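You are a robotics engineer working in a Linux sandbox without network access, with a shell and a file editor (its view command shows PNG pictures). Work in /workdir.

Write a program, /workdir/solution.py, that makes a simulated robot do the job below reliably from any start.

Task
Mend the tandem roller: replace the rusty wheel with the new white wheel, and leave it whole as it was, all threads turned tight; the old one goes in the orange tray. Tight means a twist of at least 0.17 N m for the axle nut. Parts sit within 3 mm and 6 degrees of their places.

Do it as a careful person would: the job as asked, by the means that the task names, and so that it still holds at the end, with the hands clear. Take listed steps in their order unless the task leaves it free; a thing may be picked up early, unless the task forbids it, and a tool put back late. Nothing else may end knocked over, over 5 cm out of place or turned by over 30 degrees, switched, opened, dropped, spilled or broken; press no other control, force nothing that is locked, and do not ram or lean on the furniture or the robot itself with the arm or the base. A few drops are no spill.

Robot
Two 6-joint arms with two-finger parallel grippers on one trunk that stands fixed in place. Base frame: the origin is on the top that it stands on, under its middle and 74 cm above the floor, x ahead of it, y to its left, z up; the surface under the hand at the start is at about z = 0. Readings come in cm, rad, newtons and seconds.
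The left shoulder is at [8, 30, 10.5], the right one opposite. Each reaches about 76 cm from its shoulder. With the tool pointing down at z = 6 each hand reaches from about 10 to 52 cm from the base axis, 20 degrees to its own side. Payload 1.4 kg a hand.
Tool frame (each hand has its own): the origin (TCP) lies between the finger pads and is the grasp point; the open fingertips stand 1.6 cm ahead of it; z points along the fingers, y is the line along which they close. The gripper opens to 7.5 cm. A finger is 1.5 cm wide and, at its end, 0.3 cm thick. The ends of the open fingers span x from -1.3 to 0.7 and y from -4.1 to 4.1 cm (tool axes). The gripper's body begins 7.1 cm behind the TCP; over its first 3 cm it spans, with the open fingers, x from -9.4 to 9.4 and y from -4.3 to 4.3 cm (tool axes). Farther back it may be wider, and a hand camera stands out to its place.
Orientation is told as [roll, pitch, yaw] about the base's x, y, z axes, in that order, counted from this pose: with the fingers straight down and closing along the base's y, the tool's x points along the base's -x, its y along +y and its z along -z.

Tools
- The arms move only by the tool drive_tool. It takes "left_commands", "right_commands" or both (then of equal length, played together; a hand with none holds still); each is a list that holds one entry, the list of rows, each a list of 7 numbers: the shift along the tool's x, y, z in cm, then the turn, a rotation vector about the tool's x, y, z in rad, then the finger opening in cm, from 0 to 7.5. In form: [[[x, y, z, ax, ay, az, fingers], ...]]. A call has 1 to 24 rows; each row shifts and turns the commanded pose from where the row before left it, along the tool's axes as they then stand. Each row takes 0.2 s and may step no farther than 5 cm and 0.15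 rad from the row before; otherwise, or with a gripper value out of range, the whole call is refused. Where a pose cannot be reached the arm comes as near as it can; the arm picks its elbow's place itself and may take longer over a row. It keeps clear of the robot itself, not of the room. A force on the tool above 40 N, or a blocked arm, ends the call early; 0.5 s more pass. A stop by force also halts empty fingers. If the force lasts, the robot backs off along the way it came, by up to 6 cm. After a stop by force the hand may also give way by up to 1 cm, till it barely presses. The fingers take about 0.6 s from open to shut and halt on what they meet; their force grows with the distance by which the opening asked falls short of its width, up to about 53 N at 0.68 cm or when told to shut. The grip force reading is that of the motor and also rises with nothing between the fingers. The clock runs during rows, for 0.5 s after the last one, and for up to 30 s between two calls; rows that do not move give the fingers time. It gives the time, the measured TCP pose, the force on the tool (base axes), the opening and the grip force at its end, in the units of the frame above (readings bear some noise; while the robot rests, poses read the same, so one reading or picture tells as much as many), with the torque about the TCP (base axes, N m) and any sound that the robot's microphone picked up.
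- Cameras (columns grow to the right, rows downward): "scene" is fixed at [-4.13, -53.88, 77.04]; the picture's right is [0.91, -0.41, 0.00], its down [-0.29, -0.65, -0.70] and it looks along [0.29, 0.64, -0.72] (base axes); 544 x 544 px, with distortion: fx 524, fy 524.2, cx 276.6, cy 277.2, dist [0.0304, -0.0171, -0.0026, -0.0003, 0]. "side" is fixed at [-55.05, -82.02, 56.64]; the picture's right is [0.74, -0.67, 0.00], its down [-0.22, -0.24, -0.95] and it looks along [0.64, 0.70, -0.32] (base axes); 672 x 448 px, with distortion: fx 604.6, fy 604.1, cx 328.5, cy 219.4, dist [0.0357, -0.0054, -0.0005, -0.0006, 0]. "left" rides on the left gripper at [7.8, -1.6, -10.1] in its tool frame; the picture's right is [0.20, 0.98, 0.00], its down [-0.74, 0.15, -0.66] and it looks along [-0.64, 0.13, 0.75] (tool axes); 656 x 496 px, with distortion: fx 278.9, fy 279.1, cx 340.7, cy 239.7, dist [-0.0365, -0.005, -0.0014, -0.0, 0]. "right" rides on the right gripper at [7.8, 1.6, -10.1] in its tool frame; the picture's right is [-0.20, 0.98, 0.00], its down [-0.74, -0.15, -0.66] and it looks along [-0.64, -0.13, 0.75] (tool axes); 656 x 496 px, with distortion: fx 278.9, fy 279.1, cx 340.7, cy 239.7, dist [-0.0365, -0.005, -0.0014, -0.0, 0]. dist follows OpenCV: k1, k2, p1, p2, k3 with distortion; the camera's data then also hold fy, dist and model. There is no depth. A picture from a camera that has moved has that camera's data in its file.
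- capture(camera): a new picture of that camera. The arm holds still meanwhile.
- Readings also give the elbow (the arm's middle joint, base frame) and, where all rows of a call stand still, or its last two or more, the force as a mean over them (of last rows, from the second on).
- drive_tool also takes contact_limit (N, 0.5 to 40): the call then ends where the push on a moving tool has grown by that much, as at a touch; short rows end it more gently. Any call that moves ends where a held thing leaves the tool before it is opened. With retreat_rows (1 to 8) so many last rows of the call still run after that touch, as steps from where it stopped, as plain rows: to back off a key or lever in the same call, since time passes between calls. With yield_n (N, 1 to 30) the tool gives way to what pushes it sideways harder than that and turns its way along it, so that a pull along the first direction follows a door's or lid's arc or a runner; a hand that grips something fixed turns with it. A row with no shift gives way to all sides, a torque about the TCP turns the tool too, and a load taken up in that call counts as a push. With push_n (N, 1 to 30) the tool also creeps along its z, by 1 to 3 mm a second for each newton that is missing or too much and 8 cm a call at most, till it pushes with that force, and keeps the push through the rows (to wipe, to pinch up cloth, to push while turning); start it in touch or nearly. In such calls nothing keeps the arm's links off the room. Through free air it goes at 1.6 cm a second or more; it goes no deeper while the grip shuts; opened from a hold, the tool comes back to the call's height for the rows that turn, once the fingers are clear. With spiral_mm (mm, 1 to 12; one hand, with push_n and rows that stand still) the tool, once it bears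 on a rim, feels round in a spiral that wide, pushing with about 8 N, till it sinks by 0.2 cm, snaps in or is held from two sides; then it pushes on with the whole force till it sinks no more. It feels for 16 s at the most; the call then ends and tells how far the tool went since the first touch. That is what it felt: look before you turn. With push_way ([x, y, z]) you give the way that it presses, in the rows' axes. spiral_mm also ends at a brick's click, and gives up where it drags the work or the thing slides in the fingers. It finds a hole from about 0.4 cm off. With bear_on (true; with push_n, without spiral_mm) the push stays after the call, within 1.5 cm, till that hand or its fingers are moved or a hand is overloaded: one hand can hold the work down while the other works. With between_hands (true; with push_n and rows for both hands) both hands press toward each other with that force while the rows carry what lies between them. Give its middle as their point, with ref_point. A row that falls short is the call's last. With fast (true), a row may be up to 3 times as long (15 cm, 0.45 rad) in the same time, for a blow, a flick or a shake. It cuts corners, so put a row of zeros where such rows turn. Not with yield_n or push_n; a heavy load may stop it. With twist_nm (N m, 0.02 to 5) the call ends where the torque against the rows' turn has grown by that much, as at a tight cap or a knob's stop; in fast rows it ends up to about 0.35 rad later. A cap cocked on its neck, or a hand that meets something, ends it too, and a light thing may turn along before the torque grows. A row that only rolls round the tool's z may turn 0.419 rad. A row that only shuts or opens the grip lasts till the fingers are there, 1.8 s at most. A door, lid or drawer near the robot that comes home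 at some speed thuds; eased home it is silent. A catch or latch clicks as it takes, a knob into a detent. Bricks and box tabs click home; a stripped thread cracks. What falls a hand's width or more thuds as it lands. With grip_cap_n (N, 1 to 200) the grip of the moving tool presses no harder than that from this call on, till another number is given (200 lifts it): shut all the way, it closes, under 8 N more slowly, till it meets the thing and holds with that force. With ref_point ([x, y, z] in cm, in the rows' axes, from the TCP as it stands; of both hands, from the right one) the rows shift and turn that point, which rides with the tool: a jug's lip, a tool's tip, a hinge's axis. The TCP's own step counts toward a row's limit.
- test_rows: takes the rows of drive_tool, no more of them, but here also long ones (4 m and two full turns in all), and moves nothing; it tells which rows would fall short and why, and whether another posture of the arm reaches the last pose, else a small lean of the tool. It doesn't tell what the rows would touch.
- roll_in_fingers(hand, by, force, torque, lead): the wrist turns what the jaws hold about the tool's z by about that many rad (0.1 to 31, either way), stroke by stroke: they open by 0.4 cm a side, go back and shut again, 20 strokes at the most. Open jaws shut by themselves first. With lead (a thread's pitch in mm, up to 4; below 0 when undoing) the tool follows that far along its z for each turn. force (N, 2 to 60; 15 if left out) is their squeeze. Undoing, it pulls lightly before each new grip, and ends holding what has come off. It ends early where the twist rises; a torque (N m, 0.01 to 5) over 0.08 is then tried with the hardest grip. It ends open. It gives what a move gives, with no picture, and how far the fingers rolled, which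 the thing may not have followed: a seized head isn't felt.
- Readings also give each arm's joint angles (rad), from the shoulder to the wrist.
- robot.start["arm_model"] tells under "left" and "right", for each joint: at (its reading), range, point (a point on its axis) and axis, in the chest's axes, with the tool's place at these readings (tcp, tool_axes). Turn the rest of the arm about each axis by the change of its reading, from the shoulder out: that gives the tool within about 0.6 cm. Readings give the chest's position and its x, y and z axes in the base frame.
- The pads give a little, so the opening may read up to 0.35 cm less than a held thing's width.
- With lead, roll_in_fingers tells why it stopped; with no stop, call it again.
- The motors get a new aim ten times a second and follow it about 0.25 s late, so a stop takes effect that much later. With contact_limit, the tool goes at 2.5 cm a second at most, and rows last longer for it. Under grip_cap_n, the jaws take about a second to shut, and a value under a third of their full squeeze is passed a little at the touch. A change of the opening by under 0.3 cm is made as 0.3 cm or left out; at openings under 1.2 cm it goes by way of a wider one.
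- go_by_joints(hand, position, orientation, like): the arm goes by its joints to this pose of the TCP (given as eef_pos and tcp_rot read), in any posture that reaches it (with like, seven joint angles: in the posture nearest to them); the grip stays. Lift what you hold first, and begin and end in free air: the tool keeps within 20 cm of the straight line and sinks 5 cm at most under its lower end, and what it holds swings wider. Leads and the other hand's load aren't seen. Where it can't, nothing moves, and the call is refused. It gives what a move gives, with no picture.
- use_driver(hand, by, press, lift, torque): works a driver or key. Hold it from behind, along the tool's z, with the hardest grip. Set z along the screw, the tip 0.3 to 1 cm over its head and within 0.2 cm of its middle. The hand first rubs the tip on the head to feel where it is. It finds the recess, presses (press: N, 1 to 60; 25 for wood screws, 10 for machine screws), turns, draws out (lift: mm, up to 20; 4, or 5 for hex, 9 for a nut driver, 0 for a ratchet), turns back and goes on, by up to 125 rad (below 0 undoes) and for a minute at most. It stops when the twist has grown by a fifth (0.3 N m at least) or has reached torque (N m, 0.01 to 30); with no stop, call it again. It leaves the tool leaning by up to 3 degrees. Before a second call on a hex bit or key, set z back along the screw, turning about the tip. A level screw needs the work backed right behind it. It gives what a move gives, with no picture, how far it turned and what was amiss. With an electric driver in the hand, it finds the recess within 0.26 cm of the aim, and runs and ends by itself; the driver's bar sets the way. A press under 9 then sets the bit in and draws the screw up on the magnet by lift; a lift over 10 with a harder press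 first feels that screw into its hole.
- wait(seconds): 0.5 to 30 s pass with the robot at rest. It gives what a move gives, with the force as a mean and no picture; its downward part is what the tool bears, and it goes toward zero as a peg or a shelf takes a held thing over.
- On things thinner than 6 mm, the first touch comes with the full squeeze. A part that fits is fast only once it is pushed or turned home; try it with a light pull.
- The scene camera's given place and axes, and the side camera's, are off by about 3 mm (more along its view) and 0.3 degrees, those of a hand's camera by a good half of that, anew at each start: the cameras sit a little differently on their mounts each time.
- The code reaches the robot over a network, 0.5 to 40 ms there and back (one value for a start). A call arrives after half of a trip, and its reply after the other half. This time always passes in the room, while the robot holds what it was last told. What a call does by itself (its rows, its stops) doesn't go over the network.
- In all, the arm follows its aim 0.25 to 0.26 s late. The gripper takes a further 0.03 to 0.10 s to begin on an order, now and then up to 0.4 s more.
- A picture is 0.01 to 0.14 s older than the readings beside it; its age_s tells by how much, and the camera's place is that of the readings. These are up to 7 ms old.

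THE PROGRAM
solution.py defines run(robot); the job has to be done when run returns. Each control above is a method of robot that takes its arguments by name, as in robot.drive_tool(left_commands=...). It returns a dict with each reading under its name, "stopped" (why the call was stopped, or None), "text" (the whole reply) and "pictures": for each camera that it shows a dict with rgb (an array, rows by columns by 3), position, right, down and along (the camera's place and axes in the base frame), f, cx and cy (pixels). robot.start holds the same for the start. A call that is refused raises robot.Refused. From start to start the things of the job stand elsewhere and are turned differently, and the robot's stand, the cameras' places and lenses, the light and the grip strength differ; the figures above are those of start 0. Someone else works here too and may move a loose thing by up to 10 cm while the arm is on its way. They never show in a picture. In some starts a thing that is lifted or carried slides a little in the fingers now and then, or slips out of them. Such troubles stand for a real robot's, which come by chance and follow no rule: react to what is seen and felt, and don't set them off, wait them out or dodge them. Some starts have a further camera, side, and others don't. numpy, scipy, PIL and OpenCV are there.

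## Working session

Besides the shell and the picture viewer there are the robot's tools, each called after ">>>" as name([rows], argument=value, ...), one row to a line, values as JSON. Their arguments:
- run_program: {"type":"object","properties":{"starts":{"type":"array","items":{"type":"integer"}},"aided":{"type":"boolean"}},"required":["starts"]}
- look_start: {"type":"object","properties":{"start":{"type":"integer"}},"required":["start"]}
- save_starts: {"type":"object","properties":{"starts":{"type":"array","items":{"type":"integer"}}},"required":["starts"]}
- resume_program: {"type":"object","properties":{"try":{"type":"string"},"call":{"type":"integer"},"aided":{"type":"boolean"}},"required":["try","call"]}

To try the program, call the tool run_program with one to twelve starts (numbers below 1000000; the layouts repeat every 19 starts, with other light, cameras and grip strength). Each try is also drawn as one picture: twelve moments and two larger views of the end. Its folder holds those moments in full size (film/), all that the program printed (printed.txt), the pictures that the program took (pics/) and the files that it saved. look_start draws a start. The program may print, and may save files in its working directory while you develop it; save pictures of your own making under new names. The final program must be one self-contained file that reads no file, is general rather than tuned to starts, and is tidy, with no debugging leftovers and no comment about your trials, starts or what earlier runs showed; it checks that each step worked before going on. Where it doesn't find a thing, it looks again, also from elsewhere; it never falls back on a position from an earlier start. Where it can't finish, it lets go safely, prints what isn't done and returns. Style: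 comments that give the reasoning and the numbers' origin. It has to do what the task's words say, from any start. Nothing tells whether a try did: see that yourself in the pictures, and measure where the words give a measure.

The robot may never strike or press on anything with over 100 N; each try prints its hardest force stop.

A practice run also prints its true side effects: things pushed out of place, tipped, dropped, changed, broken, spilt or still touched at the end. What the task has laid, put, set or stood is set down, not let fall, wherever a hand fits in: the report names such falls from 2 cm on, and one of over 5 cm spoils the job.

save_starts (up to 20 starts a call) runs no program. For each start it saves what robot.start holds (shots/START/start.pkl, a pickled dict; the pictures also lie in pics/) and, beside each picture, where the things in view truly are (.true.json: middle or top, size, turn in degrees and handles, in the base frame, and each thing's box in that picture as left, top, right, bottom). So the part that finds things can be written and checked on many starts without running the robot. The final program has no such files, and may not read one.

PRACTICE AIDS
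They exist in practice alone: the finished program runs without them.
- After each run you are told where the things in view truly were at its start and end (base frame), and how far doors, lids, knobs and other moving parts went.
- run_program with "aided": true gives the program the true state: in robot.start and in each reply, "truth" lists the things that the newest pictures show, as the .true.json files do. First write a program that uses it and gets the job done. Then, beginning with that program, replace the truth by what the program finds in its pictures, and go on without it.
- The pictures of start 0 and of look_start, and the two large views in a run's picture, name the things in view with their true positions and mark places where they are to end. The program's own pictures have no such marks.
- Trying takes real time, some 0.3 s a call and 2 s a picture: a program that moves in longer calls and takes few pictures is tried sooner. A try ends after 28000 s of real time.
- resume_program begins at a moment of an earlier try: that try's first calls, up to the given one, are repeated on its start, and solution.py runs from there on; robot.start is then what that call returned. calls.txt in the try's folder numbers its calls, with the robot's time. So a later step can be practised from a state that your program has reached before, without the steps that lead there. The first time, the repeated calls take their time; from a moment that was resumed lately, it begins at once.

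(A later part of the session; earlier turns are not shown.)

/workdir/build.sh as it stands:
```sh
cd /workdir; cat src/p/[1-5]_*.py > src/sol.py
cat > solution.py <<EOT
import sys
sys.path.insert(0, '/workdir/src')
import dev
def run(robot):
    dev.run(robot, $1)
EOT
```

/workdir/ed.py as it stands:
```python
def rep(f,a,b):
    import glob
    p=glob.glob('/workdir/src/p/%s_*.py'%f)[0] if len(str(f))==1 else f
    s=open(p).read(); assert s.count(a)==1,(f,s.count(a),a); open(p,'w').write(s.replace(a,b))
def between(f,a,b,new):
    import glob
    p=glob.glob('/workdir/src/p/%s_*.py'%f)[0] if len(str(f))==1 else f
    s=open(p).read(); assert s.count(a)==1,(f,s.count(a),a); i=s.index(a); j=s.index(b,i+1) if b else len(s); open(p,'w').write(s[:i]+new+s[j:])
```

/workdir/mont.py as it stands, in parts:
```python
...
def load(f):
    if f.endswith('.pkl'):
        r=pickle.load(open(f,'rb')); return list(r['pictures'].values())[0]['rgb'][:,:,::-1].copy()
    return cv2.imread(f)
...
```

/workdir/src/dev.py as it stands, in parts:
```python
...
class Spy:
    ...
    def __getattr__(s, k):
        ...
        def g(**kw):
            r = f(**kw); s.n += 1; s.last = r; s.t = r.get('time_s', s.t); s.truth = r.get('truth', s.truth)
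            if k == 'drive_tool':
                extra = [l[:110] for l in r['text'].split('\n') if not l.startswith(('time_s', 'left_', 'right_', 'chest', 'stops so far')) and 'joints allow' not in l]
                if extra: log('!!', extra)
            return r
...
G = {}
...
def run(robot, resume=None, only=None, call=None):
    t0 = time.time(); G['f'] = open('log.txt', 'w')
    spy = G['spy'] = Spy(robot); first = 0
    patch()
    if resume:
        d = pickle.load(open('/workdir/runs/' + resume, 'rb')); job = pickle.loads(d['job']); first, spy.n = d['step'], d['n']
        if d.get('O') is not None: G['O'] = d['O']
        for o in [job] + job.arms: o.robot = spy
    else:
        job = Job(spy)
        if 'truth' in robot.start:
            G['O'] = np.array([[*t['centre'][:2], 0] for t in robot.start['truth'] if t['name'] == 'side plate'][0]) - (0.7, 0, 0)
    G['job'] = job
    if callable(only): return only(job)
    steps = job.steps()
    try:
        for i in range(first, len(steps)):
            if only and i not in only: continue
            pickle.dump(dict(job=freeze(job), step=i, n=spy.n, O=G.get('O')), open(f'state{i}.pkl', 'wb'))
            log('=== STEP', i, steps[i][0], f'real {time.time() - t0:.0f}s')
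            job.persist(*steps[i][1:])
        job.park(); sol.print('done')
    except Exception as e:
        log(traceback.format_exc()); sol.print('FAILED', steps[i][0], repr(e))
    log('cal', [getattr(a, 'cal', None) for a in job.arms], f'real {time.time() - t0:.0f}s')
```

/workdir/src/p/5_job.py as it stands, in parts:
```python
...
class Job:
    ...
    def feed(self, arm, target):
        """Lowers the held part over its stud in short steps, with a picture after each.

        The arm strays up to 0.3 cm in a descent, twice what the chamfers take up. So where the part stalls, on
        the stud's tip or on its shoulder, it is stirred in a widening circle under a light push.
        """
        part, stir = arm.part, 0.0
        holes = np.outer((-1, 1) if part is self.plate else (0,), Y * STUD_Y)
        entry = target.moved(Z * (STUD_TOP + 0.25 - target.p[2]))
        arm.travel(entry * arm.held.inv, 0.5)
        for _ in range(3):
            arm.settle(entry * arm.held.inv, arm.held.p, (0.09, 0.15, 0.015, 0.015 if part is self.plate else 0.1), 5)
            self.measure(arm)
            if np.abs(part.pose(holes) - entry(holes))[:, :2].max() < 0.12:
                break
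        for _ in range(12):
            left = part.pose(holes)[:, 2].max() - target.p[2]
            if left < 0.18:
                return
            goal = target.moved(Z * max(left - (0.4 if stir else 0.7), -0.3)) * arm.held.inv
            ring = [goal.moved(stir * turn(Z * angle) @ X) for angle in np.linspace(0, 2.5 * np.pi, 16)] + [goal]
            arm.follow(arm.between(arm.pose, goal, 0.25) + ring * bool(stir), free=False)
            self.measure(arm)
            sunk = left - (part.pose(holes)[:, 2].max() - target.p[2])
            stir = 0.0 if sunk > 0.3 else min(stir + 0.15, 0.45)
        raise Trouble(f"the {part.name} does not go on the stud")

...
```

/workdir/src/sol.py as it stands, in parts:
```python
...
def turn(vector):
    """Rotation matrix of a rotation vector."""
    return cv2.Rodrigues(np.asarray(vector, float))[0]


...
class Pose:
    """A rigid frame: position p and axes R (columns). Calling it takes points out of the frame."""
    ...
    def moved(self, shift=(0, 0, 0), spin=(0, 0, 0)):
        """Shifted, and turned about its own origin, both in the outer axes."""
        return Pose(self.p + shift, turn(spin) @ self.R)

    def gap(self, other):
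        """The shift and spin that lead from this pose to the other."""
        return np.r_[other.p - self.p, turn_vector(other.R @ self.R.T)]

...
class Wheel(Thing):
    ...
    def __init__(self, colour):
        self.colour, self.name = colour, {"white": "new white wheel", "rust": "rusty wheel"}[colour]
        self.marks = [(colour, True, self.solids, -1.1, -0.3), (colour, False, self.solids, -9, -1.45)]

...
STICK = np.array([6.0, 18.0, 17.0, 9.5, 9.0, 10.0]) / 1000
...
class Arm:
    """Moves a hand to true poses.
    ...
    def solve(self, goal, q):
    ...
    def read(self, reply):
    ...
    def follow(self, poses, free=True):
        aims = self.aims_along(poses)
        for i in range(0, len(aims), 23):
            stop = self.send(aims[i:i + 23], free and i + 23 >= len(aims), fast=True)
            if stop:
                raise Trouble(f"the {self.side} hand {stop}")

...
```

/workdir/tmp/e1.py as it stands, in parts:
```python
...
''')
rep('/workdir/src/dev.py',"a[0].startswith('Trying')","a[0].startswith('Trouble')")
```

```bash
cd /workdir && d=runs/019_start7; grep -E "^\[(1[5-9][0-9]) " $d/log.txt | grep -E "held|settle|travel" | cut -c1-200 | sed 's/new white wheel//' | head -40
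```

```text
[150 304s]    settle 0.78 calls 1
[152 306s]    travel [-11.33  -5.32   3.09] -> [-11.11  -5.15   2.95] yaw 45 tilt 0.2 w 4.68 g 43.1 F [0.1, 0.6, -2.7] T -0.01
[153 306s]    held  57 0.65 [-11.12  -4.99   1.03] tilt 0.1 yaw 45.5 [-0.12 -0.01  1.84] x [-0.02 -0.01 -0.04  0.   -0.01  0.  ] true [-11.1  -5.    1. ] tilt 0 yaw -7.0
[154 307s]    travel [-11.2   -5.06   3.24] -> [-11.05  -4.89   3.29] yaw 45 tilt 0.1 w 4.68 g 43.2 F [0.0, -0.1, -3.2] T 0.0
[156 311s]    held  55 0.62 [-0.   -3.35  5.97] tilt 1.0 yaw 120.0 [-0.13 -0.    1.82] x [-0.02  0.01 -0.02 -0.   -0.01 -0.  ] true [ 0.  -3.3  6. ] tilt 0 yaw 68.0
[157 313s]    travel [ 0.05 -3.69  6.63] -> [-0.15 -3.76  6.44] yaw 120 tilt 1.2 w 4.68 g 43.5 F [5.5, 4.2, 0.5] T 0.05
[162 316s]    settle 1.19 calls 5
[163 316s]    held  63 0.72 [ 0.09 -3.79  4.54] tilt 1.1 yaw 122.7 [-0.1   0.    1.81] x [ 0.03  0.01 -0.01 -0.    0.01 -0.  ] true [ 0.1 -3.7  4.5] tilt 2 yaw 71.0
[168 320s]    settle 1.87 calls 5
[169 320s]    held  64 0.73 [ 0.03 -3.72  4.58] tilt 0.6 yaw 119.1 [-0.09  0.01  1.8 ] x [ 0.01  0.01 -0.01 -0.    0.   -0.  ] true [ 0.  -3.7  4.6] tilt 1 yaw 67.0
[174 324s]    settle 1.2 calls 5
[175 324s]    held  62 0.7 [-0.03 -3.64  4.59] tilt 0.6 yaw 119.4 [-0.09  0.01  1.79] x [ 0.01  0.   -0.01 -0.    0.   -0.  ] true [-0.1 -3.6  4.6] tilt 1 yaw 67.0
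[177 326s]    held  64 0.73 [-0.12 -3.75  3.55] tilt 0.8 yaw 120.0 [-0.07  0.02  1.78] x [ 0.01  0.01 -0.01 -0.    0.   -0.  ] true [-0.2 -3.7  3.5] tilt 1 yaw 68.0
[179 327s]    held  62 0.7 [-0.18 -3.81  3.29] tilt 0.6 yaw 120.0 [-0.06  0.02  1.77] x [ 0.01  0.   -0.01 -0.    0.   -0.  ] true [-0.2 -3.7  3.3] tilt 1 yaw 68.0
[181 332s]    held  65 0.74 [ 0.18 -3.46  3.29] tilt 0.5 yaw 120.1 [-0.06  0.02  1.77] x [ 0.01  0.   -0.01 -0.    0.   -0.  ] true [ 0.1 -3.4  3.2] tilt 1 yaw 68.0
[183 336s]    held  68 0.77 [ 0.14 -3.42  3.3 ] tilt 0.4 yaw 119.7 [-0.05  0.03  1.76] x [ 0.01  0.   -0.01 -0.    0.    0.  ] true [ 0.1 -3.3  3.2] tilt 1 yaw 68.0
[185 341s]    held  64 0.73 [ 0.07 -3.41  3.29] tilt 0.7 yaw 119.6 [-0.06  0.02  1.77] x [-0.01 -0.    0.02 -0.   -0.    0.  ] true [ 0.  -3.3  3.2] tilt 1 yaw 68.0
[187 346s]    held  66 0.75 [ 0.27 -3.55  3.29] tilt 0.7 yaw 119.5 [-0.07  0.03  1.77] x [-0.  0.  0. -0. -0. -0.] true [ 0.2 -3.5  3.2] tilt 2 yaw 67.0
[189 350s]    held  65 0.74 [ 0.06 -3.41  3.3 ] tilt 0.4 yaw 119.8 [-0.05  0.03  1.76] x [ 0.01  0.   -0.01 -0.    0.   -0.  ] true [ 0.  -3.3  3.2] tilt 1 yaw 68.0
[191 355s]    held  69 0.78 [ 0.12 -3.42  3.3 ] tilt 0.7 yaw 119.8 [-0.06  0.03  1.76] x [-0.  0.  0. -0. -0. -0.] true [ 0.1 -3.4  3.2] tilt 1 yaw 68.0
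[193 360s]    held  69 0.78 [ 0.11 -3.43  3.29] tilt 0.7 yaw 119.9 [-0.07  0.03  1.78] x [-0.01  0.    0.01 -0.   -0.   -0.  ] true [ 0.1 -3.4  3.2] tilt 2 yaw 68.0
[195 364s]    held  66 0.75 [ 0.2  -3.52  3.28] tilt 0.3 yaw 120.0 [-0.07  0.03  1.78] x [-0.    0.    0.01 -0.   -0.   -0.  ] true [ 0.2 -3.5  3.2] tilt 1 yaw 68.0
[197 369s]    held  67 0.76 [ 0.12 -3.43  3.29] tilt 0.6 yaw 120.1 [-0.06  0.03  1.77] x [ 0.01 -0.   -0.01  0.    0.    0.  ] true [ 0.1 -3.4  3.2] tilt 1 yaw 68.0
[199 374s]    held  64 0.73 [ 0.26 -3.62  3.28] tilt 0.5 yaw 119.8 [-0.07  0.03  1.78] x [-0.01  0.    0.01 -0.   -0.   -0.  ] true [ 0.2 -3.6  3.2] tilt 2 yaw 68.0
```

```bash
cd /workdir && python3 - <<'EOF'
import sys,pickle,glob; sys.path.insert(0,'src')
from sol import *
np.set_printoptions(linewidth=200,suppress=True,precision=3)
for f in sorted(glob.glob('runs/019_start2/v0*_right.pkl')):
    n=int(f.split('/v')[1][:4])
    if 100<n<310:
        j=pickle.loads(pickle.load(open(f,'rb'))['job']); a=j.arms[1]
        print(n,'q',a.q,'lead',((a.aim-a.q)/STICK).round(1),'doubt',a.doubt.round(1))
print(a.limits.T, a.offsets)
j=pickle.loads(pickle.load(open('runs/019_start2/v0027_left.pkl','rb'))['job']); a=j.arms[0]; print(a.q)
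EOF
grep -E "^\[(29[7-9]|30[0-5]) " runs/019_start2/log.txt | cut -c1-170; sed -n 289,297p runs/019_start2/calls.txt
```

```text
101 q [ 0.961  0.639  1.151  1.345  1.564 -0.583] lead [-0.7 -0.7 -1.1  1.7 -0.8 -0.7] doubt [0.4 0.3 0.2 0.2 0.6 0.3]
103 q [ 0.961  0.639  1.151  1.345  1.564 -0.583] lead [-0.7 -0.7 -1.1  1.7 -0.8 -0.7] doubt [0.4 0.3 0.2 0.2 0.6 0.3]
106 q [ 0.825 -0.346  2.481  1.017  1.573 -0.714] lead [-1.7 -0.1  0.7 -0.6  1.  -1.7] doubt [0.3 0.3 0.2 0.2 0.4 0.3]
111 q [ 0.818 -0.373  2.44   1.085  1.564 -0.724] lead [-0.1 -0.5 -0.9  0.9 -0.1  0.1] doubt [0.4 0.3 0.2 0.2 0.5 0.3]
116 q [ 0.269 -0.077  2.025  1.197  1.569 -0.005] lead [ 0.2 -0.7  1.1 -1.7  1.   0.7] doubt [0.3 0.2 0.2 0.2 0.5 0.3]
118 q [ 0.912  0.487  1.415  1.254  1.57  -0.112] lead [ 0.6  1.  -1.1  0.9  0.6 -1.6] doubt [0.3 0.2 0.2 0.2 0.5 0.3]
124 q [ 0.914  0.49   1.409  1.264  1.568 -0.112] lead [ 0.8 -1.5 -0.6  1.1 -0.   0.7] doubt [0.4 0.2 0.2 0.2 0.7 0.3]
126 q [0.317 0.024 2.047 1.062 1.566 0.067] lead [-0.9 -0.7  0.7 -0.7 -1.1 -0.4] doubt [0.3 0.2 0.2 0.2 0.7 0.3]
127 q [0.317 0.024 2.047 1.062 1.566 0.067] lead [-0.9 -0.7  0.7 -0.7 -1.1 -0.4] doubt [0.3 0.2 0.2 0.2 0.7 0.3]
129 q [0.308 0.084 2.124 0.947 1.57  0.069] lead [ 0.1  1.   0.2 -0.4  1.  -0.1] doubt [0.3 0.2 0.3 0.2 0.7 0.3]
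134 q [0.31  0.058 2.066 1.031 1.568 0.066] lead [ 0.4 -0.7 -0.8  0.7  0.2 -0.2] doubt [0.4 0.2 0.2 0.2 0.8 0.3]
136 q [ 1.428  0.67   1.226  1.244  1.558 -0.134] lead [-0.2  1.2 -0.5  0.3 -0.1 -1.3] doubt [0.4 0.2 0.2 0.2 0.8 0.3]
145 q [1.402 0.686 1.257 1.189 1.572 0.111] lead [ 0.7 -1.4 -1.   1.4  0.8  0.7] doubt [0.3 0.3 0.2 0.2 0.3 0.3]
147 q [ 0.909  0.468  1.432  1.225  1.567 -0.11 ] lead [-0.5 -1.3  0.8  0.8 -1.2 -1.3] doubt [0.3 0.3 0.2 0.2 0.3 0.3]
154 q [ 0.912  0.458  1.475  1.187  1.568 -0.127] lead [-0.4 -1.   0.4  0.7 -0.6 -0.5] doubt [0.5 0.3 0.4 0.4 0.5 0.3]
156 q [ 0.915  0.471  1.495  1.165  1.569 -0.116] lead [-0.3  1.1  0.4 -0.1  0.6  0.9] doubt [0.5 0.3 0.4 0.4 0.5 0.3]
158 q [ 0.915  0.478  1.512  1.135  1.571 -0.117] lead [-0.2  1.2  0.8 -0.2  1.   1.3] doubt [0.5 0.3 0.4 0.4 0.5 0.3]
160 q [ 0.916  0.479  1.541  1.106  1.571 -0.112] lead [0.8 1.4 0.3 0.3 1.4 0.7] doubt [0.5 0.3 0.4 0.4 0.5 0.3]
162 q [ 0.919  0.495  1.554  1.087  1.575 -0.113] lead [ 0.7  0.9  0.7 -0.4  1.1  0.3] doubt [0.5 0.3 0.4 0.4 0.5 0.3]
167 q [ 0.912  0.475  1.431  1.225  1.572 -0.116] lead [ 0.2 -1.2 -0.7  1.1  0.3  0.1] doubt [0.5 0.3 0.3 0.3 0.5 0.3]
169 q [ 0.821 -0.401  2.463  1.064  1.567 -0.724] lead [-0.8  0.5  0.7  0.1 -0.8 -1. ] doubt [0.4 0.3 0.3 0.3 0.4 0.3]
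175 q [ 0.829 -0.415  2.497  1.011  1.57  -0.722] lead [ 0.1 -0.2 -1.   1.7  0.6  0.4] doubt [0.4 0.3 0.3 0.3 0.5 0.4]
178 q [ 0.958  0.614  1.191  1.312  1.558 -0.592] lead [ 1.3  1.1 -1.3  1.7 -0.7  1.5] doubt [0.3 0.2 0.2 0.2 0.4 0.3]
185 q [ 0.966  0.611  1.234  1.274  1.558 -0.585] lead [ 0.3 -1.5  0.5  0.  -0.5  0.6] doubt [0.4 0.4 0.4 0.4 0.5 0.4]
187 q [ 0.964  0.63   1.248  1.252  1.559 -0.581] lead [-0.7  0.7  0.6 -0.2 -0.5  0.7] doubt [0.4 0.4 0.4 0.4 0.5 0.4]
189 q [ 0.962  0.622  1.269  1.229  1.559 -0.583] lead [-0.9 -0.5  1.4 -1.9 -0.6 -1. ] doubt [0.4 0.4 0.4 0.4 0.5 0.4]
194 q [ 0.962  0.623  1.168  1.325  1.558 -0.583] lead [ 0.  -1.3  0.1  0.   0.3  0. ] doubt [0.4 0.4 0.4 0.5 0.6 0.5]
196 q [ 1.219  0.597  1.357  1.185  1.571 -0.083] lead [ 0.6  1.4  0.9 -1.2  0.9  1.3] doubt [0.3 0.5 0.3 0.3 0.4 0.3]
204 q [ 1.219  0.615  1.378  1.14   1.568 -0.076] lead [ 0.6 -1.5 -0.7  1.2 -1.   0.5] doubt [0.5 0.5 0.3 0.3 0.6 0.4]
208 q [ 1.075  0.668  1.094  1.364  1.554 -0.731] lead [-0.6  1.  -0.9  1.  -0.9 -1.2] doubt [0.4 0.4 0.2 0.2 0.4 0.4]
211 q [ 1.08   0.671  1.139  1.321  1.568 -0.735] lead [ 0.8  0.6  0.6 -0.6  1.1 -0.5] doubt [0.3 0.4 0.2 0.2 0.3 0.4]
213 q [ 1.085  0.67   1.151  1.311  1.578 -0.736] lead [ 0.5  1.2  1.7 -2.7 -0.2 -0.6] doubt [0.3 0.4 0.2 0.2 0.3 0.4]
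215 q [ 1.08   0.666  1.168  1.289  1.567 -0.737] lead [ 0.1 -0.9  1.  -0.8 -1.1  0.2] doubt [0.3 0.4 0.2 0.2 0.3 0.4]
220 q [ 1.078  0.662  1.081  1.371  1.569 -0.739] lead [ 0.3  0.1 -0.4  0.5 -0.2  0.2] doubt [0.4 0.5 0.2 0.2 0.3 0.5]
294 q [ 1.019  0.213  1.744  1.172  1.584 -1.926] lead [ 0.5  1.5 -0.4  0.3 -1.7 -0.9] doubt [0.3 0.4 0.3 0.2 0.4 0.3]
301 q [ 1.019  0.234  1.729  1.18   1.573 -1.93 ] lead [ 0.7  0.8 -1.  -0.9 -1.2  1.1] doubt [0.3 0.2 0.2 0.2 0.4 0.4]
[[-2.583 -1.536  0.035 -1.536  0.035 -2.059]
 [ 3.019  2.059  3.054  1.536  3.107  2.059]] [-0.004  0.011 -0.    -0.008  0.001 -0.017]
[ 0.983  0.206  1.852  1.083  1.58  -1.925]
[297 552s]    jaws 5.02 [-0.15 -4.48  7.13] yaw 169 tilt 1.3 w 5.02 g 0.1 F [0.1, 0.3, 0.7] T 0.02
[298 553s]    travel [-0.15 -4.48  8.34] -> [-0.04 -4.07  7.96] yaw 170 tilt 1.1 w 5.02 g 0.0 F [-0.7, -0.2, -2.4] T -0.06
[299 554s]    travel [-0.15 -4.48  8.64] -> [-0.05 -4.51  8.61] yaw 169 tilt 1.2 w 5.02 g 0.1 F [-3.2, -3.3, -1.1] T 0.02
[299 554s] go right [ 0.   -3.6   6.08] 169 tilt 0
[301 556s] look right 166 0.97 corr [0.   0.04 0.  ] [-0.1 -0.1  0.2] at [-0.03 -3.53  8.16] yaw 170 tilt 0.3 w 3.82
[301 556s]    height axle nut 54 0.96 [ 0.01 -3.56  4.17] tilt 0.0 yaw -0.3  true [ 0.  -3.6  4.2] tilt 0 yaw -35.0
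[302 557s]    travel [ 0.   -3.6   6.07] -> [-0.1  -3.87  5.88] yaw 169 tilt 0.5 w 3.82 g 0.0 F [0.3, 0.2, 2.0] T 0.03
[304 559s]    settle 0.92 calls 2
[305 564s]    roll -235 [ 0.15 -3.75  5.8 ] yaw -65 tilt 1.1 w 2.27 g 44.7 F [3.1, 1.7, 3.3] T 0.09 true [ 0.  -3.6  4.1] tilt 0 yaw 93.0
289 534.3 s capture
290 535.6 s drive_tool
291 540.0 s drive_tool
292 545.2 s drive_tool
293 547.5 s drive_tool
294 547.5 s capture
295 548.5 s drive_tool
296 550.1 s drive_tool
297 552.3 s drive_tool
```

```bash
cd /workdir && cat > solution.py <<'EOF'
def run(robot):
    s = robot.start
    print(s['left_joint angles'], s['left_eef_pos'], s['left_tcp_rot'])
    for row in ([0,0,0,0,0,0,3.8],[0,0,0,0,0,0,1.4],[0,0,-0.01,0,0,0,3.8],[0,0,0.3,0,0,0,3.8],[0,0,0,0,0,0.1,3.8]):
        r = robot.test_rows(left_commands=[[row]])
        print(row, r['text'][:300])
    r = robot.drive_tool(left_commands=[[[0,0,0,0,0,0,3.8],[0,0,0,0,0,0,3.8]]], fast=True)
    print([l for l in r['text'].split('\n') if 'reach' in l], r['left_joint angles'], r['left_eef_pos'], r['left_tcp_rot'])
EOF
```

```text
(no output)
```

>>> resume_program(try="019_start2", call=28)

```text
start 2: the program ran to its end; ended at 94 s after 6 calls; force stops 0; side effects: none; picture: runs/020_start2/film.png
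truly, at the start (base frame, cm): white wheel middle [27.8, 4.6, 2.4], turned -90.0 degrees; white wheel middle [12.4, 9.2, 0.8], turned 175.0 degrees; side plate middle [28.5, 1.0, 4.1], turned -90.0 degrees; axle nut middle [27.8, 4.6, 4.2], turned -90.0 degrees; axle nut middle [27.8, -2.6, 4.2], turned -90.0 degrees; rusty wheel middle [27.8, -2.6, 2.4], turned -90.0 degrees; orange tray top [27.8, -22.5, 0.4], turned -90.0 degrees; orange tray middle [27.8, -22.5, 1.5], turned -90.0 degrees; leaflet middle [50.8, 13.8, 13.3], turned -90.0 degrees; plate gasket middle [30.8, -43.5, 2.0], turned 0.0 degrees; parts board middle [28.8, -46.5, 0.9], turned -90.0 degrees; backplate middle [30.8, -50.7, 2.1], turned 0.0 degrees; plate nut middle [17.0, -40.7, 1.5], turned -90.0 degrees; plate nut middle [17.0, -46.3, 1.5], turned -90.0 degrees; door offcut middle [32.8, -69.0, 3.2], turned -90.0 degrees; leaflet middle [53.9, -69.0, 13.3], turned -90.0 degrees
truly, at the end (base frame, cm): white wheel middle [27.8, 4.6, 2.4], turned -90.0 degrees; white wheel middle [12.4, 9.2, 0.8], turned 175.0 degrees; side plate middle [28.5, 1.0, 4.1], turned -90.0 degrees; axle nut middle [27.8, 4.6, 4.8], turned -139.0 degrees; axle nut middle [27.8, -2.6, 4.2], turned -90.0 degrees; rusty wheel middle [27.8, -2.6, 2.4], turned -90.0 degrees; orange tray top [27.8, -22.5, 0.4], turned -90.0 degrees; orange tray middle [27.8, -22.5, 1.5], turned -90.0 degrees; plate gasket middle [30.8, -43.5, 2.0], turned 0.0 degrees; parts board middle [28.8, -46.5, 0.9], turned -90.0 degrees; leaflet middle [50.8, 13.8, 13.3], turned -90.0 degrees; backplate middle [30.8, -50.7, 2.1], turned 0.0 degrees; plate nut middle [17.0, -40.7, 1.5], turned -90.0 degrees; plate nut middle [17.0, -46.3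, 1.5], turned -90.0 degrees; door offcut middle [32.8, -69.0, 3.2], turned -90.0 degrees; leaflet middle [53.9, -69.0, 13.3], turned -90.0 degrees
[0.74, 0.216, 0.0, 1.836, 1.105, 1.58, 1.913] [27.82, 4.61, 6.14] [0.014, -0.014, 1.171]
[0, 0, 0, 0, 0, 0, 3.8] every row is in reach
[0, 0, 0, 0, 0, 0, 1.4] every row is in reach
[0, 0, -0.01, 0, 0, 0, 3.8] every row is in reach
[0, 0, 0.3, 0, 0, 0, 3.8] every row is in reach
[0, 0, 0, 0, 0, 0.1, 3.8] every row is in reach
["left hand out of reach, approached as far as the arm can: row 1 (row 1: the arm can't take that pose from this posture; short by 0.0 cm and 0.052 rad)"] [0.74, 0.218, 0.0, 1.836, 1.105, 1.58, 1.913] [27.86, 4.65, 6.07] [0.014, -0.016, 1.173]
```

```bash
cd /workdir && cat > solution.py <<'EOF'
def run(robot):
    def go(tag, rows, **k):
        r = robot.drive_tool(left_commands=[rows], **k)
        print(tag, [l[-45:] for l in r['text'].split('\n') if 'reach' in l], r['left_joint angles'], r['left_eef_pos'], r['left_gripper_width'], r['time_s'])
    go('still', [[0,0,0,0,0,0,1.4]], fast=True)
    go('tiny', [[0,0,0.02,0,0,0,3.8],[0,0,-0.02,0,0,0,3.8]], fast=True)
    go('zero', [[0,0,0,0,0,0,3.8]], fast=True)
    go('close', [[0,0,0,0,0,0,1.4]], fast=True)
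    go('open', [[0,0,0,0,0,0,3.8]])
    go('close', [[0,0,0,0,0,0,1.4]], fast=True)
    go('openfast', [[0,0,0,0,0,0,3.8]], fast=True)
    go('zero', [[0,0,0,0,0,0,3.8]]*2)
EOF
```

```text
(no output)
```

>>> resume_program(try="019_start2", call=28)

```text
start 2: the program ran to its end; ended at 100 s after 8 calls; force stops 0; side effects: none; picture: runs/021_start2/film.png
truly, at the start (base frame, cm): white wheel middle [27.8, 4.6, 2.4], turned -90.0 degrees; white wheel middle [12.4, 9.2, 0.8], turned 175.0 degrees; side plate middle [28.5, 1.0, 4.1], turned -90.0 degrees; axle nut middle [27.8, 4.6, 4.2], turned -90.0 degrees; axle nut middle [27.8, -2.6, 4.2], turned -90.0 degrees; rusty wheel middle [27.8, -2.6, 2.4], turned -90.0 degrees; orange tray top [27.8, -22.5, 0.4], turned -90.0 degrees; orange tray middle [27.8, -22.5, 1.5], turned -90.0 degrees; leaflet middle [50.8, 13.8, 13.3], turned -90.0 degrees; plate gasket middle [30.8, -43.5, 2.0], turned 0.0 degrees; parts board middle [28.8, -46.5, 0.9], turned -90.0 degrees; backplate middle [30.8, -50.7, 2.1], turned 0.0 degrees; plate nut middle [17.0, -40.7, 1.5], turned -90.0 degrees; plate nut middle [17.0, -46.3, 1.5], turned -90.0 degrees; door offcut middle [32.8, -69.0, 3.2], turned -90.0 degrees; leaflet middle [53.9, -69.0, 13.3], turned -90.0 degrees
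truly, at the end (base frame, cm): white wheel middle [27.8, 4.6, 2.4], turned -90.0 degrees; white wheel middle [12.4, 9.2, 0.8], turned 175.0 degrees; side plate middle [28.5, 1.0, 4.1], turned -90.0 degrees; axle nut middle [27.8, 4.6, 4.8], turned -139.0 degrees; axle nut middle [27.8, -2.6, 4.2], turned -90.0 degrees; rusty wheel middle [27.8, -2.6, 2.4], turned -90.0 degrees; orange tray top [27.8, -22.5, 0.4], turned -90.0 degrees; orange tray middle [27.8, -22.5, 1.5], turned -90.0 degrees; plate gasket middle [30.8, -43.5, 2.0], turned 0.0 degrees; parts board middle [28.8, -46.5, 0.9], turned -90.0 degrees; leaflet middle [50.8, 13.8, 13.3], turned -90.0 degrees; backplate middle [30.8, -50.7, 2.1], turned 0.0 degrees; plate nut middle [17.0, -40.7, 1.5], turned -90.0 degrees; plate nut middle [17.0, -46.3, 1.5], turned -90.0 degrees; thumb turn middle [17.0, -52.1, 1.9], turned -90.0 degrees; door offcut middle [32.8, -69.0, 3.2], turned -90.0 degrees
still [] [0.742, 0.216, 0.0, 1.836, 1.107, 1.58, 1.916] [27.82, 4.61, 6.14] 2.29 93.0
tiny [] [0.74, 0.202, 0.0, 1.822, 1.11, 1.58, 1.916] [28.13, 4.36, 6.94] 3.78 94.6
zero [] [0.74, 0.202, 0.0, 1.822, 1.11, 1.58, 1.916] [28.13, 4.36, 6.97] 3.78 95.3
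close [] [0.738, 0.202, 0.0, 1.822, 1.124, 1.574, 1.916] [27.87, 4.54, 6.96] 2.27 96.2
open [] [0.738, 0.202, 0.0, 1.822, 1.124, 1.574, 1.916] [27.88, 4.55, 6.97] 3.76 97.2
close [] [0.738, 0.202, 0.0, 1.822, 1.124, 1.574, 1.916] [27.88, 4.55, 6.97] 2.27 98.1
openfast [] [0.738, 0.202, 0.0, 1.822, 1.124, 1.574, 1.916] [27.89, 4.55, 6.98] 3.76 99.0
zero [] [0.738, 0.202, 0.0, 1.82, 1.124, 1.574, 1.916] [27.9, 4.55, 6.99] 3.76 100.0
```

```bash
cd /workdir && cat > tmp/e3.py <<'EOF'
import sys; sys.path.insert(0,'/workdir')
from ed import *
rep('/workdir/src/dev.py',"""            if k == 'drive_tool':
""","""            if k in ('drive_tool', 'go_by_joints'):
                arms = G['job'].arms if 'job' in G else []
                pickle.dump(dict(n=s.n, k=k, kw=kw, r={a: b for a, b in r.items() if a not in ('pictures', 'truth')}, aim={a.side: a.aim.copy() for a in arms}, part={a.side: a.part and a.part.name for a in arms}), G.setdefault('calls', None) or G.__setitem__('calls', open('calls.pkl', 'wb')) or G['calls']); G['calls'].flush()
            if k == 'drive_tool':
""")
rep('/workdir/src/dev.py',"    G['job'] = job\n","    G['job'] = job\n    pickle.dump({a: b for a, b in robot.start.items() if a not in ('pictures', 'truth')}, open('start.pkl', 'wb'))\n")
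rep(5,'''            ring = [goal.moved(stir * turn(Z * angle) @ X) for angle in np.linspace(0, 2.5 * np.pi, 16)] + [goal]
            arm.follow(arm.between(arm.pose, goal, 0.25) + ring * bool(stir), free=False)
''','''            spiral = [goal.moved(stir * s * turn(Z * s * 5 * np.pi) @ X) for s in np.linspace(1, 0, 20)]
            arm.follow(arm.between(arm.pose, goal, 0.25) + spiral * bool(stir), free=False)
''')
rep(5,"stir = 0.0 if sunk > 0.3 else min(stir + 0.15, 0.45)","stir = 0.0 if sunk > 0.3 else min(stir + 0.3, 0.6)")
EOF
python3 tmp/e3.py && sh build.sh "only=[0,1,2,3]"
```

```text
(no output)
```

>>> run_program(starts=[2], aided=true)

```text
start 2: the program ran to its end; ended at 274 s after 122 calls; force stops 0; side effects: none; picture: runs/022_start2/film.png
truly, at the start (base frame, cm): white wheel middle [27.8, 4.6, 2.4], turned -90.0 degrees; white wheel middle [12.4, 9.2, 0.8], turned 175.0 degrees; side plate middle [28.5, 1.0, 4.1], turned -90.0 degrees; axle nut middle [27.8, 4.6, 4.2], turned -90.0 degrees; axle nut middle [27.8, -2.6, 4.2], turned -90.0 degrees; rusty wheel middle [27.8, -2.6, 2.4], turned -90.0 degrees; orange tray top [27.8, -22.5, 0.4], turned -90.0 degrees; orange tray middle [27.8, -22.5, 1.5], turned -90.0 degrees; leaflet middle [50.8, 13.8, 13.3], turned -90.0 degrees; plate gasket middle [30.8, -43.5, 2.0], turned 0.0 degrees; parts board middle [28.8, -46.5, 0.9], turned -90.0 degrees; backplate middle [30.8, -50.7, 2.1], turned 0.0 degrees; plate nut middle [17.0, -40.7, 1.5], turned -90.0 degrees; plate nut middle [17.0, -46.3, 1.5], turned -90.0 degrees; door offcut middle [32.8, -69.0, 3.2], turned -90.0 degrees; leaflet middle [53.9, -69.0, 13.3], turned -90.0 degrees
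truly, at the end (base frame, cm): white wheel middle [27.8, 4.6, 2.4], turned -90.0 degrees; white wheel middle [12.4, 9.2, 0.8], turned 175.0 degrees; side plate middle [15.4, -16.4, 0.8], turned -90.0 degrees; axle nut middle [19.2, 5.2, 0.7], turned -36.0 degrees; axle nut middle [16.7, 0.4, 0.7], turned -4.0 degrees; rusty wheel middle [27.8, -2.6, 2.4], turned -90.0 degrees; orange tray top [27.8, -22.5, 0.4], turned -90.0 degrees; leaflet middle [50.8, 13.8, 13.3], turned -90.0 degrees; orange tray middle [27.8, -22.5, 1.5], turned -90.0 degrees; plate gasket middle [30.8, -43.5, 2.0], turned 0.0 degrees; parts board middle [28.8, -46.5, 0.9], turned -90.0 degrees; backplate middle [30.8, -50.7, 2.1], turned 0.0 degrees; plate nut middle [17.0, -40.7, 1.5], turned -90.0 degrees; plate nut middle [17.0, -46.3, 1.5], turned -90.0 degrees; thumb turn middle [17.0, -52.1, 1.9], turned -90.0 degrees; door offcut middle [32.8, -69.0, 3.2], turned -90.0 degrees
Trouble: a move of the left hand fell short.
done
```

```bash
cd /workdir && cat > tmp/lag.py <<'EOF'
import sys,pickle; sys.path.insert(0,'/workdir/src')
from sol import *
np.set_printoptions(linewidth=220,suppress=True,precision=1,floatmode='fixed')
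def load(d):
    class R: start=pickle.load(open(d+'/start.pkl','rb'))
    f=open(d+'/calls.pkl','rb'); cs=[]
    while True:
        try: cs.append(pickle.load(f))
        except EOFError: break
    arms={s:Arm(R,s) for s in('left','right')}
    C={s:a.read_pose for s,a in arms.items()}
    out=[]
    for c in cs:
        s=c['kw'].get('hand') or [k for k in c['kw'] if k.endswith('_commands')][0].split('_')[0]
        a=arms[s]; q0=a.q; a.read(c['r']); rows=c['kw'].get(s+'_commands',[[]])[0]
        for r in rows: C[s]=C[s]*Pose(r[:3],turn(r[3:6]))
        reset=c['k']=='go_by_joints' or c['r']['stopped']
        if reset: C[s]=a.read_pose
        qc=a.solve(C[s],a.q)
        out.append(dict(n=c['n'],side=s,q=a.q,dq=a.q-q0,qc=qc,rows=rows,reset=reset,w=a.width,part=c['part'][s],gap=a.read_pose.gap(C[s]),oor='out of reach' in c['r']['text'],F=c['r'][s+'_wrist_force']))
    return out
if __name__=='__main__':
    for o in load(sys.argv[1]):
        if int(sys.argv[2])<=o['n']<=int(sys.argv[3]):
            print(o['n'],o['side'][0],len(o['rows']),'w%.1f'%o['w'],'lag',(o['qc']-o['q'])/STICK,'dir',''.join('+' if x>.004 else '-' if x<-.004 else '.' for x in o['dq']),'gap',o['gap'][:3],'R' if o['reset'] else '','OOR' if o['oor'] else '')
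EOF
python3 tmp/lag.py runs/022_start2 0 56
```

```text
3 l 17 w7.5 lag [ 0.7  0.8 -0.7  0.7  0.4 -1.0] dir +-+-+- gap [ 0.1 -0.1 -0.1]  
5 l 24 w3.8 lag [-1.2  1.0  0.5 -1.1  0.9 -1.3] dir +-+-+- gap [ 0.3  0.2 -0.7]  
6 l 1 w3.8 lag [-1.2  0.9  0.6 -1.0  0.8 -1.2] dir ...... gap [ 0.2  0.3 -0.7]  
8 l 2 w3.8 lag [-0.9  0.8  0.6 -0.5  0.9 -0.4] dir -.+-.. gap [ 0.1  0.3 -0.6]  
9 l 4 w3.8 lag [ 0.1  0.7  0.6 -0.7  0.8  1.0] dir +++-.+ gap [-0.0  0.3 -0.6]  
10 l 1 w3.8 lag [-0.8 -1.0  0.3 -0.4  0.4 -1.1] dir --...- gap [0.2 0.1 0.5]  
11 l 19 w2.2 lag [ 0.9 -0.9  0.4 -0.5  1.0  3.5] dir -....+ gap [ 0.1 -0.0  0.3]  
12 l 19 w3.8 lag [-0.6 -0.9  0.5 -0.6  0.7 -2.4] dir +...+- gap [0.2 0.1 0.3]  
13 l 19 w2.2 lag [ 0.6 -1.2  0.6 -0.7  0.7  3.3] dir -..+.+ gap [ 0.1 -0.0  0.4]  
14 l 19 w3.9 lag [-0.8 -0.9  0.5 -0.4  0.6 -1.8] dir +..-.- gap [0.2 0.2 0.3]  
16 l 19 w2.3 lag [ 0.8 -1.3  0.7 -0.8 -0.9  3.3] dir -..+-+ gap [-0.1 -0.2  0.5]  
17 l 19 w3.8 lag [-1.2 -1.2  0.6 -0.3  0.6 -2.3] dir +-.-+- gap [0.2 0.2 0.5]  
18 l 19 w2.3 lag [ 0.2 -1.1  0.4 -0.3 -0.3  2.9] dir -....+ gap [ 0.0 -0.1  0.4]  
19 l 19 w3.8 lag [-1.3 -1.1  0.6 -0.4  0.0 -2.6] dir +....- gap [0.2 0.1 0.4]  
20 l 19 w2.3 lag [ 1.0 -1.3  0.8 -0.9  0.4  3.5] dir -+-+.+ gap [-0.0 -0.1  0.4]  
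21 l 19 w3.8 lag [-1.0 -1.0  0.6 -0.9  0.5 -2.0] dir +-..+- gap [0.2 0.1 0.3]  
23 l 19 w2.2 lag [ 0.8 -1.0  0.4 -0.3 -0.6  3.1] dir -+..-+ gap [-0.1 -0.2  0.4]  
24 l 19 w3.8 lag [-1.0 -1.1  1.0 -1.1  0.5 -2.3] dir +.-.+- gap [0.1 0.2 0.2]  
25 l 21 w2.2 lag [ 0.2 -1.9 -1.8  1.9 -0.6  1.6] dir -+-+.+ gap [ 0.4 -0.5  1.8]  
26 l 19 w3.8 lag [ 39.2  -1.8   1.6  -3.0  -1.5 242.2] dir ...... gap [0.2 0.0 0.4]  OOR
27 l 0 w3.8 lag [0.0 0.0 0.0 0.0 0.0 0.0] dir ...... gap [0.0 0.0 0.0] R 
28 l 1 w5.0 lag [ 0.1  0.0 -0.0  0.1  0.1 -0.1] dir ...... gap [-0.0 -0.0  0.0]  
29 l 4 w5.0 lag [ 0.0 -0.8 -1.2  0.7  0.2  0.2] dir .--+.. gap [ 0.3 -0.3  1.0]  
30 l 24 w3.8 lag [ 1.2 -1.2  0.6 -0.7 -0.4 -3.0] dir ++-++- gap [-0.2 -0.1  0.4]  
31 l 19 w3.8 lag [-0.9 -1.1  0.8 -1.1 -0.4 -1.6] dir +-+--- gap [0.1 0.1 0.3]  
33 l 4 w3.8 lag [-0.5  0.7  0.8 -1.2  0.9 -1.0] dir .++-+- gap [ 0.1  0.3 -0.7]  
34 l 1 w3.8 lag [-0.3 -1.2  0.2 -0.4  0.9  1.0] dir ..+... gap [0.2 0.1 0.6]  
35 l 1 w3.8 lag [-0.4 -1.1  0.2 -0.5  0.6  0.3] dir .-.... gap [0.2 0.1 0.5]  
36 l 21 w2.3 lag [ 0.4 -2.0 -1.7  1.4 -0.5  1.8] dir -+-+-+ gap [ 0.4 -0.6  1.9]  
37 l 19 w3.8 lag [-0.6 -0.8  0.7 -1.3  0.8 -2.1] dir +-+-+- gap [0.2 0.1 0.2]  
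38 l 21 w2.3 lag [ 0.3 -1.9 -1.6  1.3 -0.6  2.0] dir -+-+-+ gap [ 0.4 -0.6  1.9]  
39 l 19 w3.8 lag [-1.4 -1.0  0.7 -1.1  0.5 -2.3] dir +-+-+- gap [0.3 0.2 0.3]  
41 l 21 w2.3 lag [ 1.1 -1.2 -0.8  0.5 -0.5  1.1] dir -.-+-+ gap [ 0.1 -0.4  1.1]  
42 l 2 w2.3 lag [ 1.0 -1.0 -1.1  1.1 -0.3  0.1] dir ..-+.. gap [ 0.0 -0.4  1.1]  
46 l 23 w2.3 lag [ 0.5 -1.1  0.7 -1.2  0.7 -3.2] dir +++-+- gap [0.1 0.1 0.3]  
47 l 3 w2.3 lag [ 0.4  0.8  0.6 -1.1  0.6 -1.3] dir .++-.- gap [-0.0  0.2 -0.6]  
49 l 4 w2.3 lag [ 1.0  0.9  1.0 -2.6  0.5  0.6] dir .++-.. gap [-0.2  0.1 -0.8]  
50 l 1 w2.3 lag [-0.0 -0.0 -0.2 -0.2 -0.1 -0.6] dir ...... gap [ 0.1 -0.2  0.1]  
51 l 1 w3.8 lag [-0.0 -0.0 -0.2 -0.3 -0.1 -0.6] dir ...... gap [ 0.1 -0.2  0.1]  
52 l 4 w3.8 lag [ 0.4 -1.0 -0.8  0.7  0.0 -0.3] dir .--+.. gap [ 0.1 -0.3  0.8]  
55 l 19 w3.8 lag [-0.8  1.2 -1.3  1.2  0.3  1.7] dir -+-+-+ gap [ 0.2  0.1 -0.2]  
56 r 18 w7.5 lag [-0.4  0.6 -0.5  0.6  1.4 -1.3] dir ++.-+- gap [ 0.3 -0.2 -0.2]  
```

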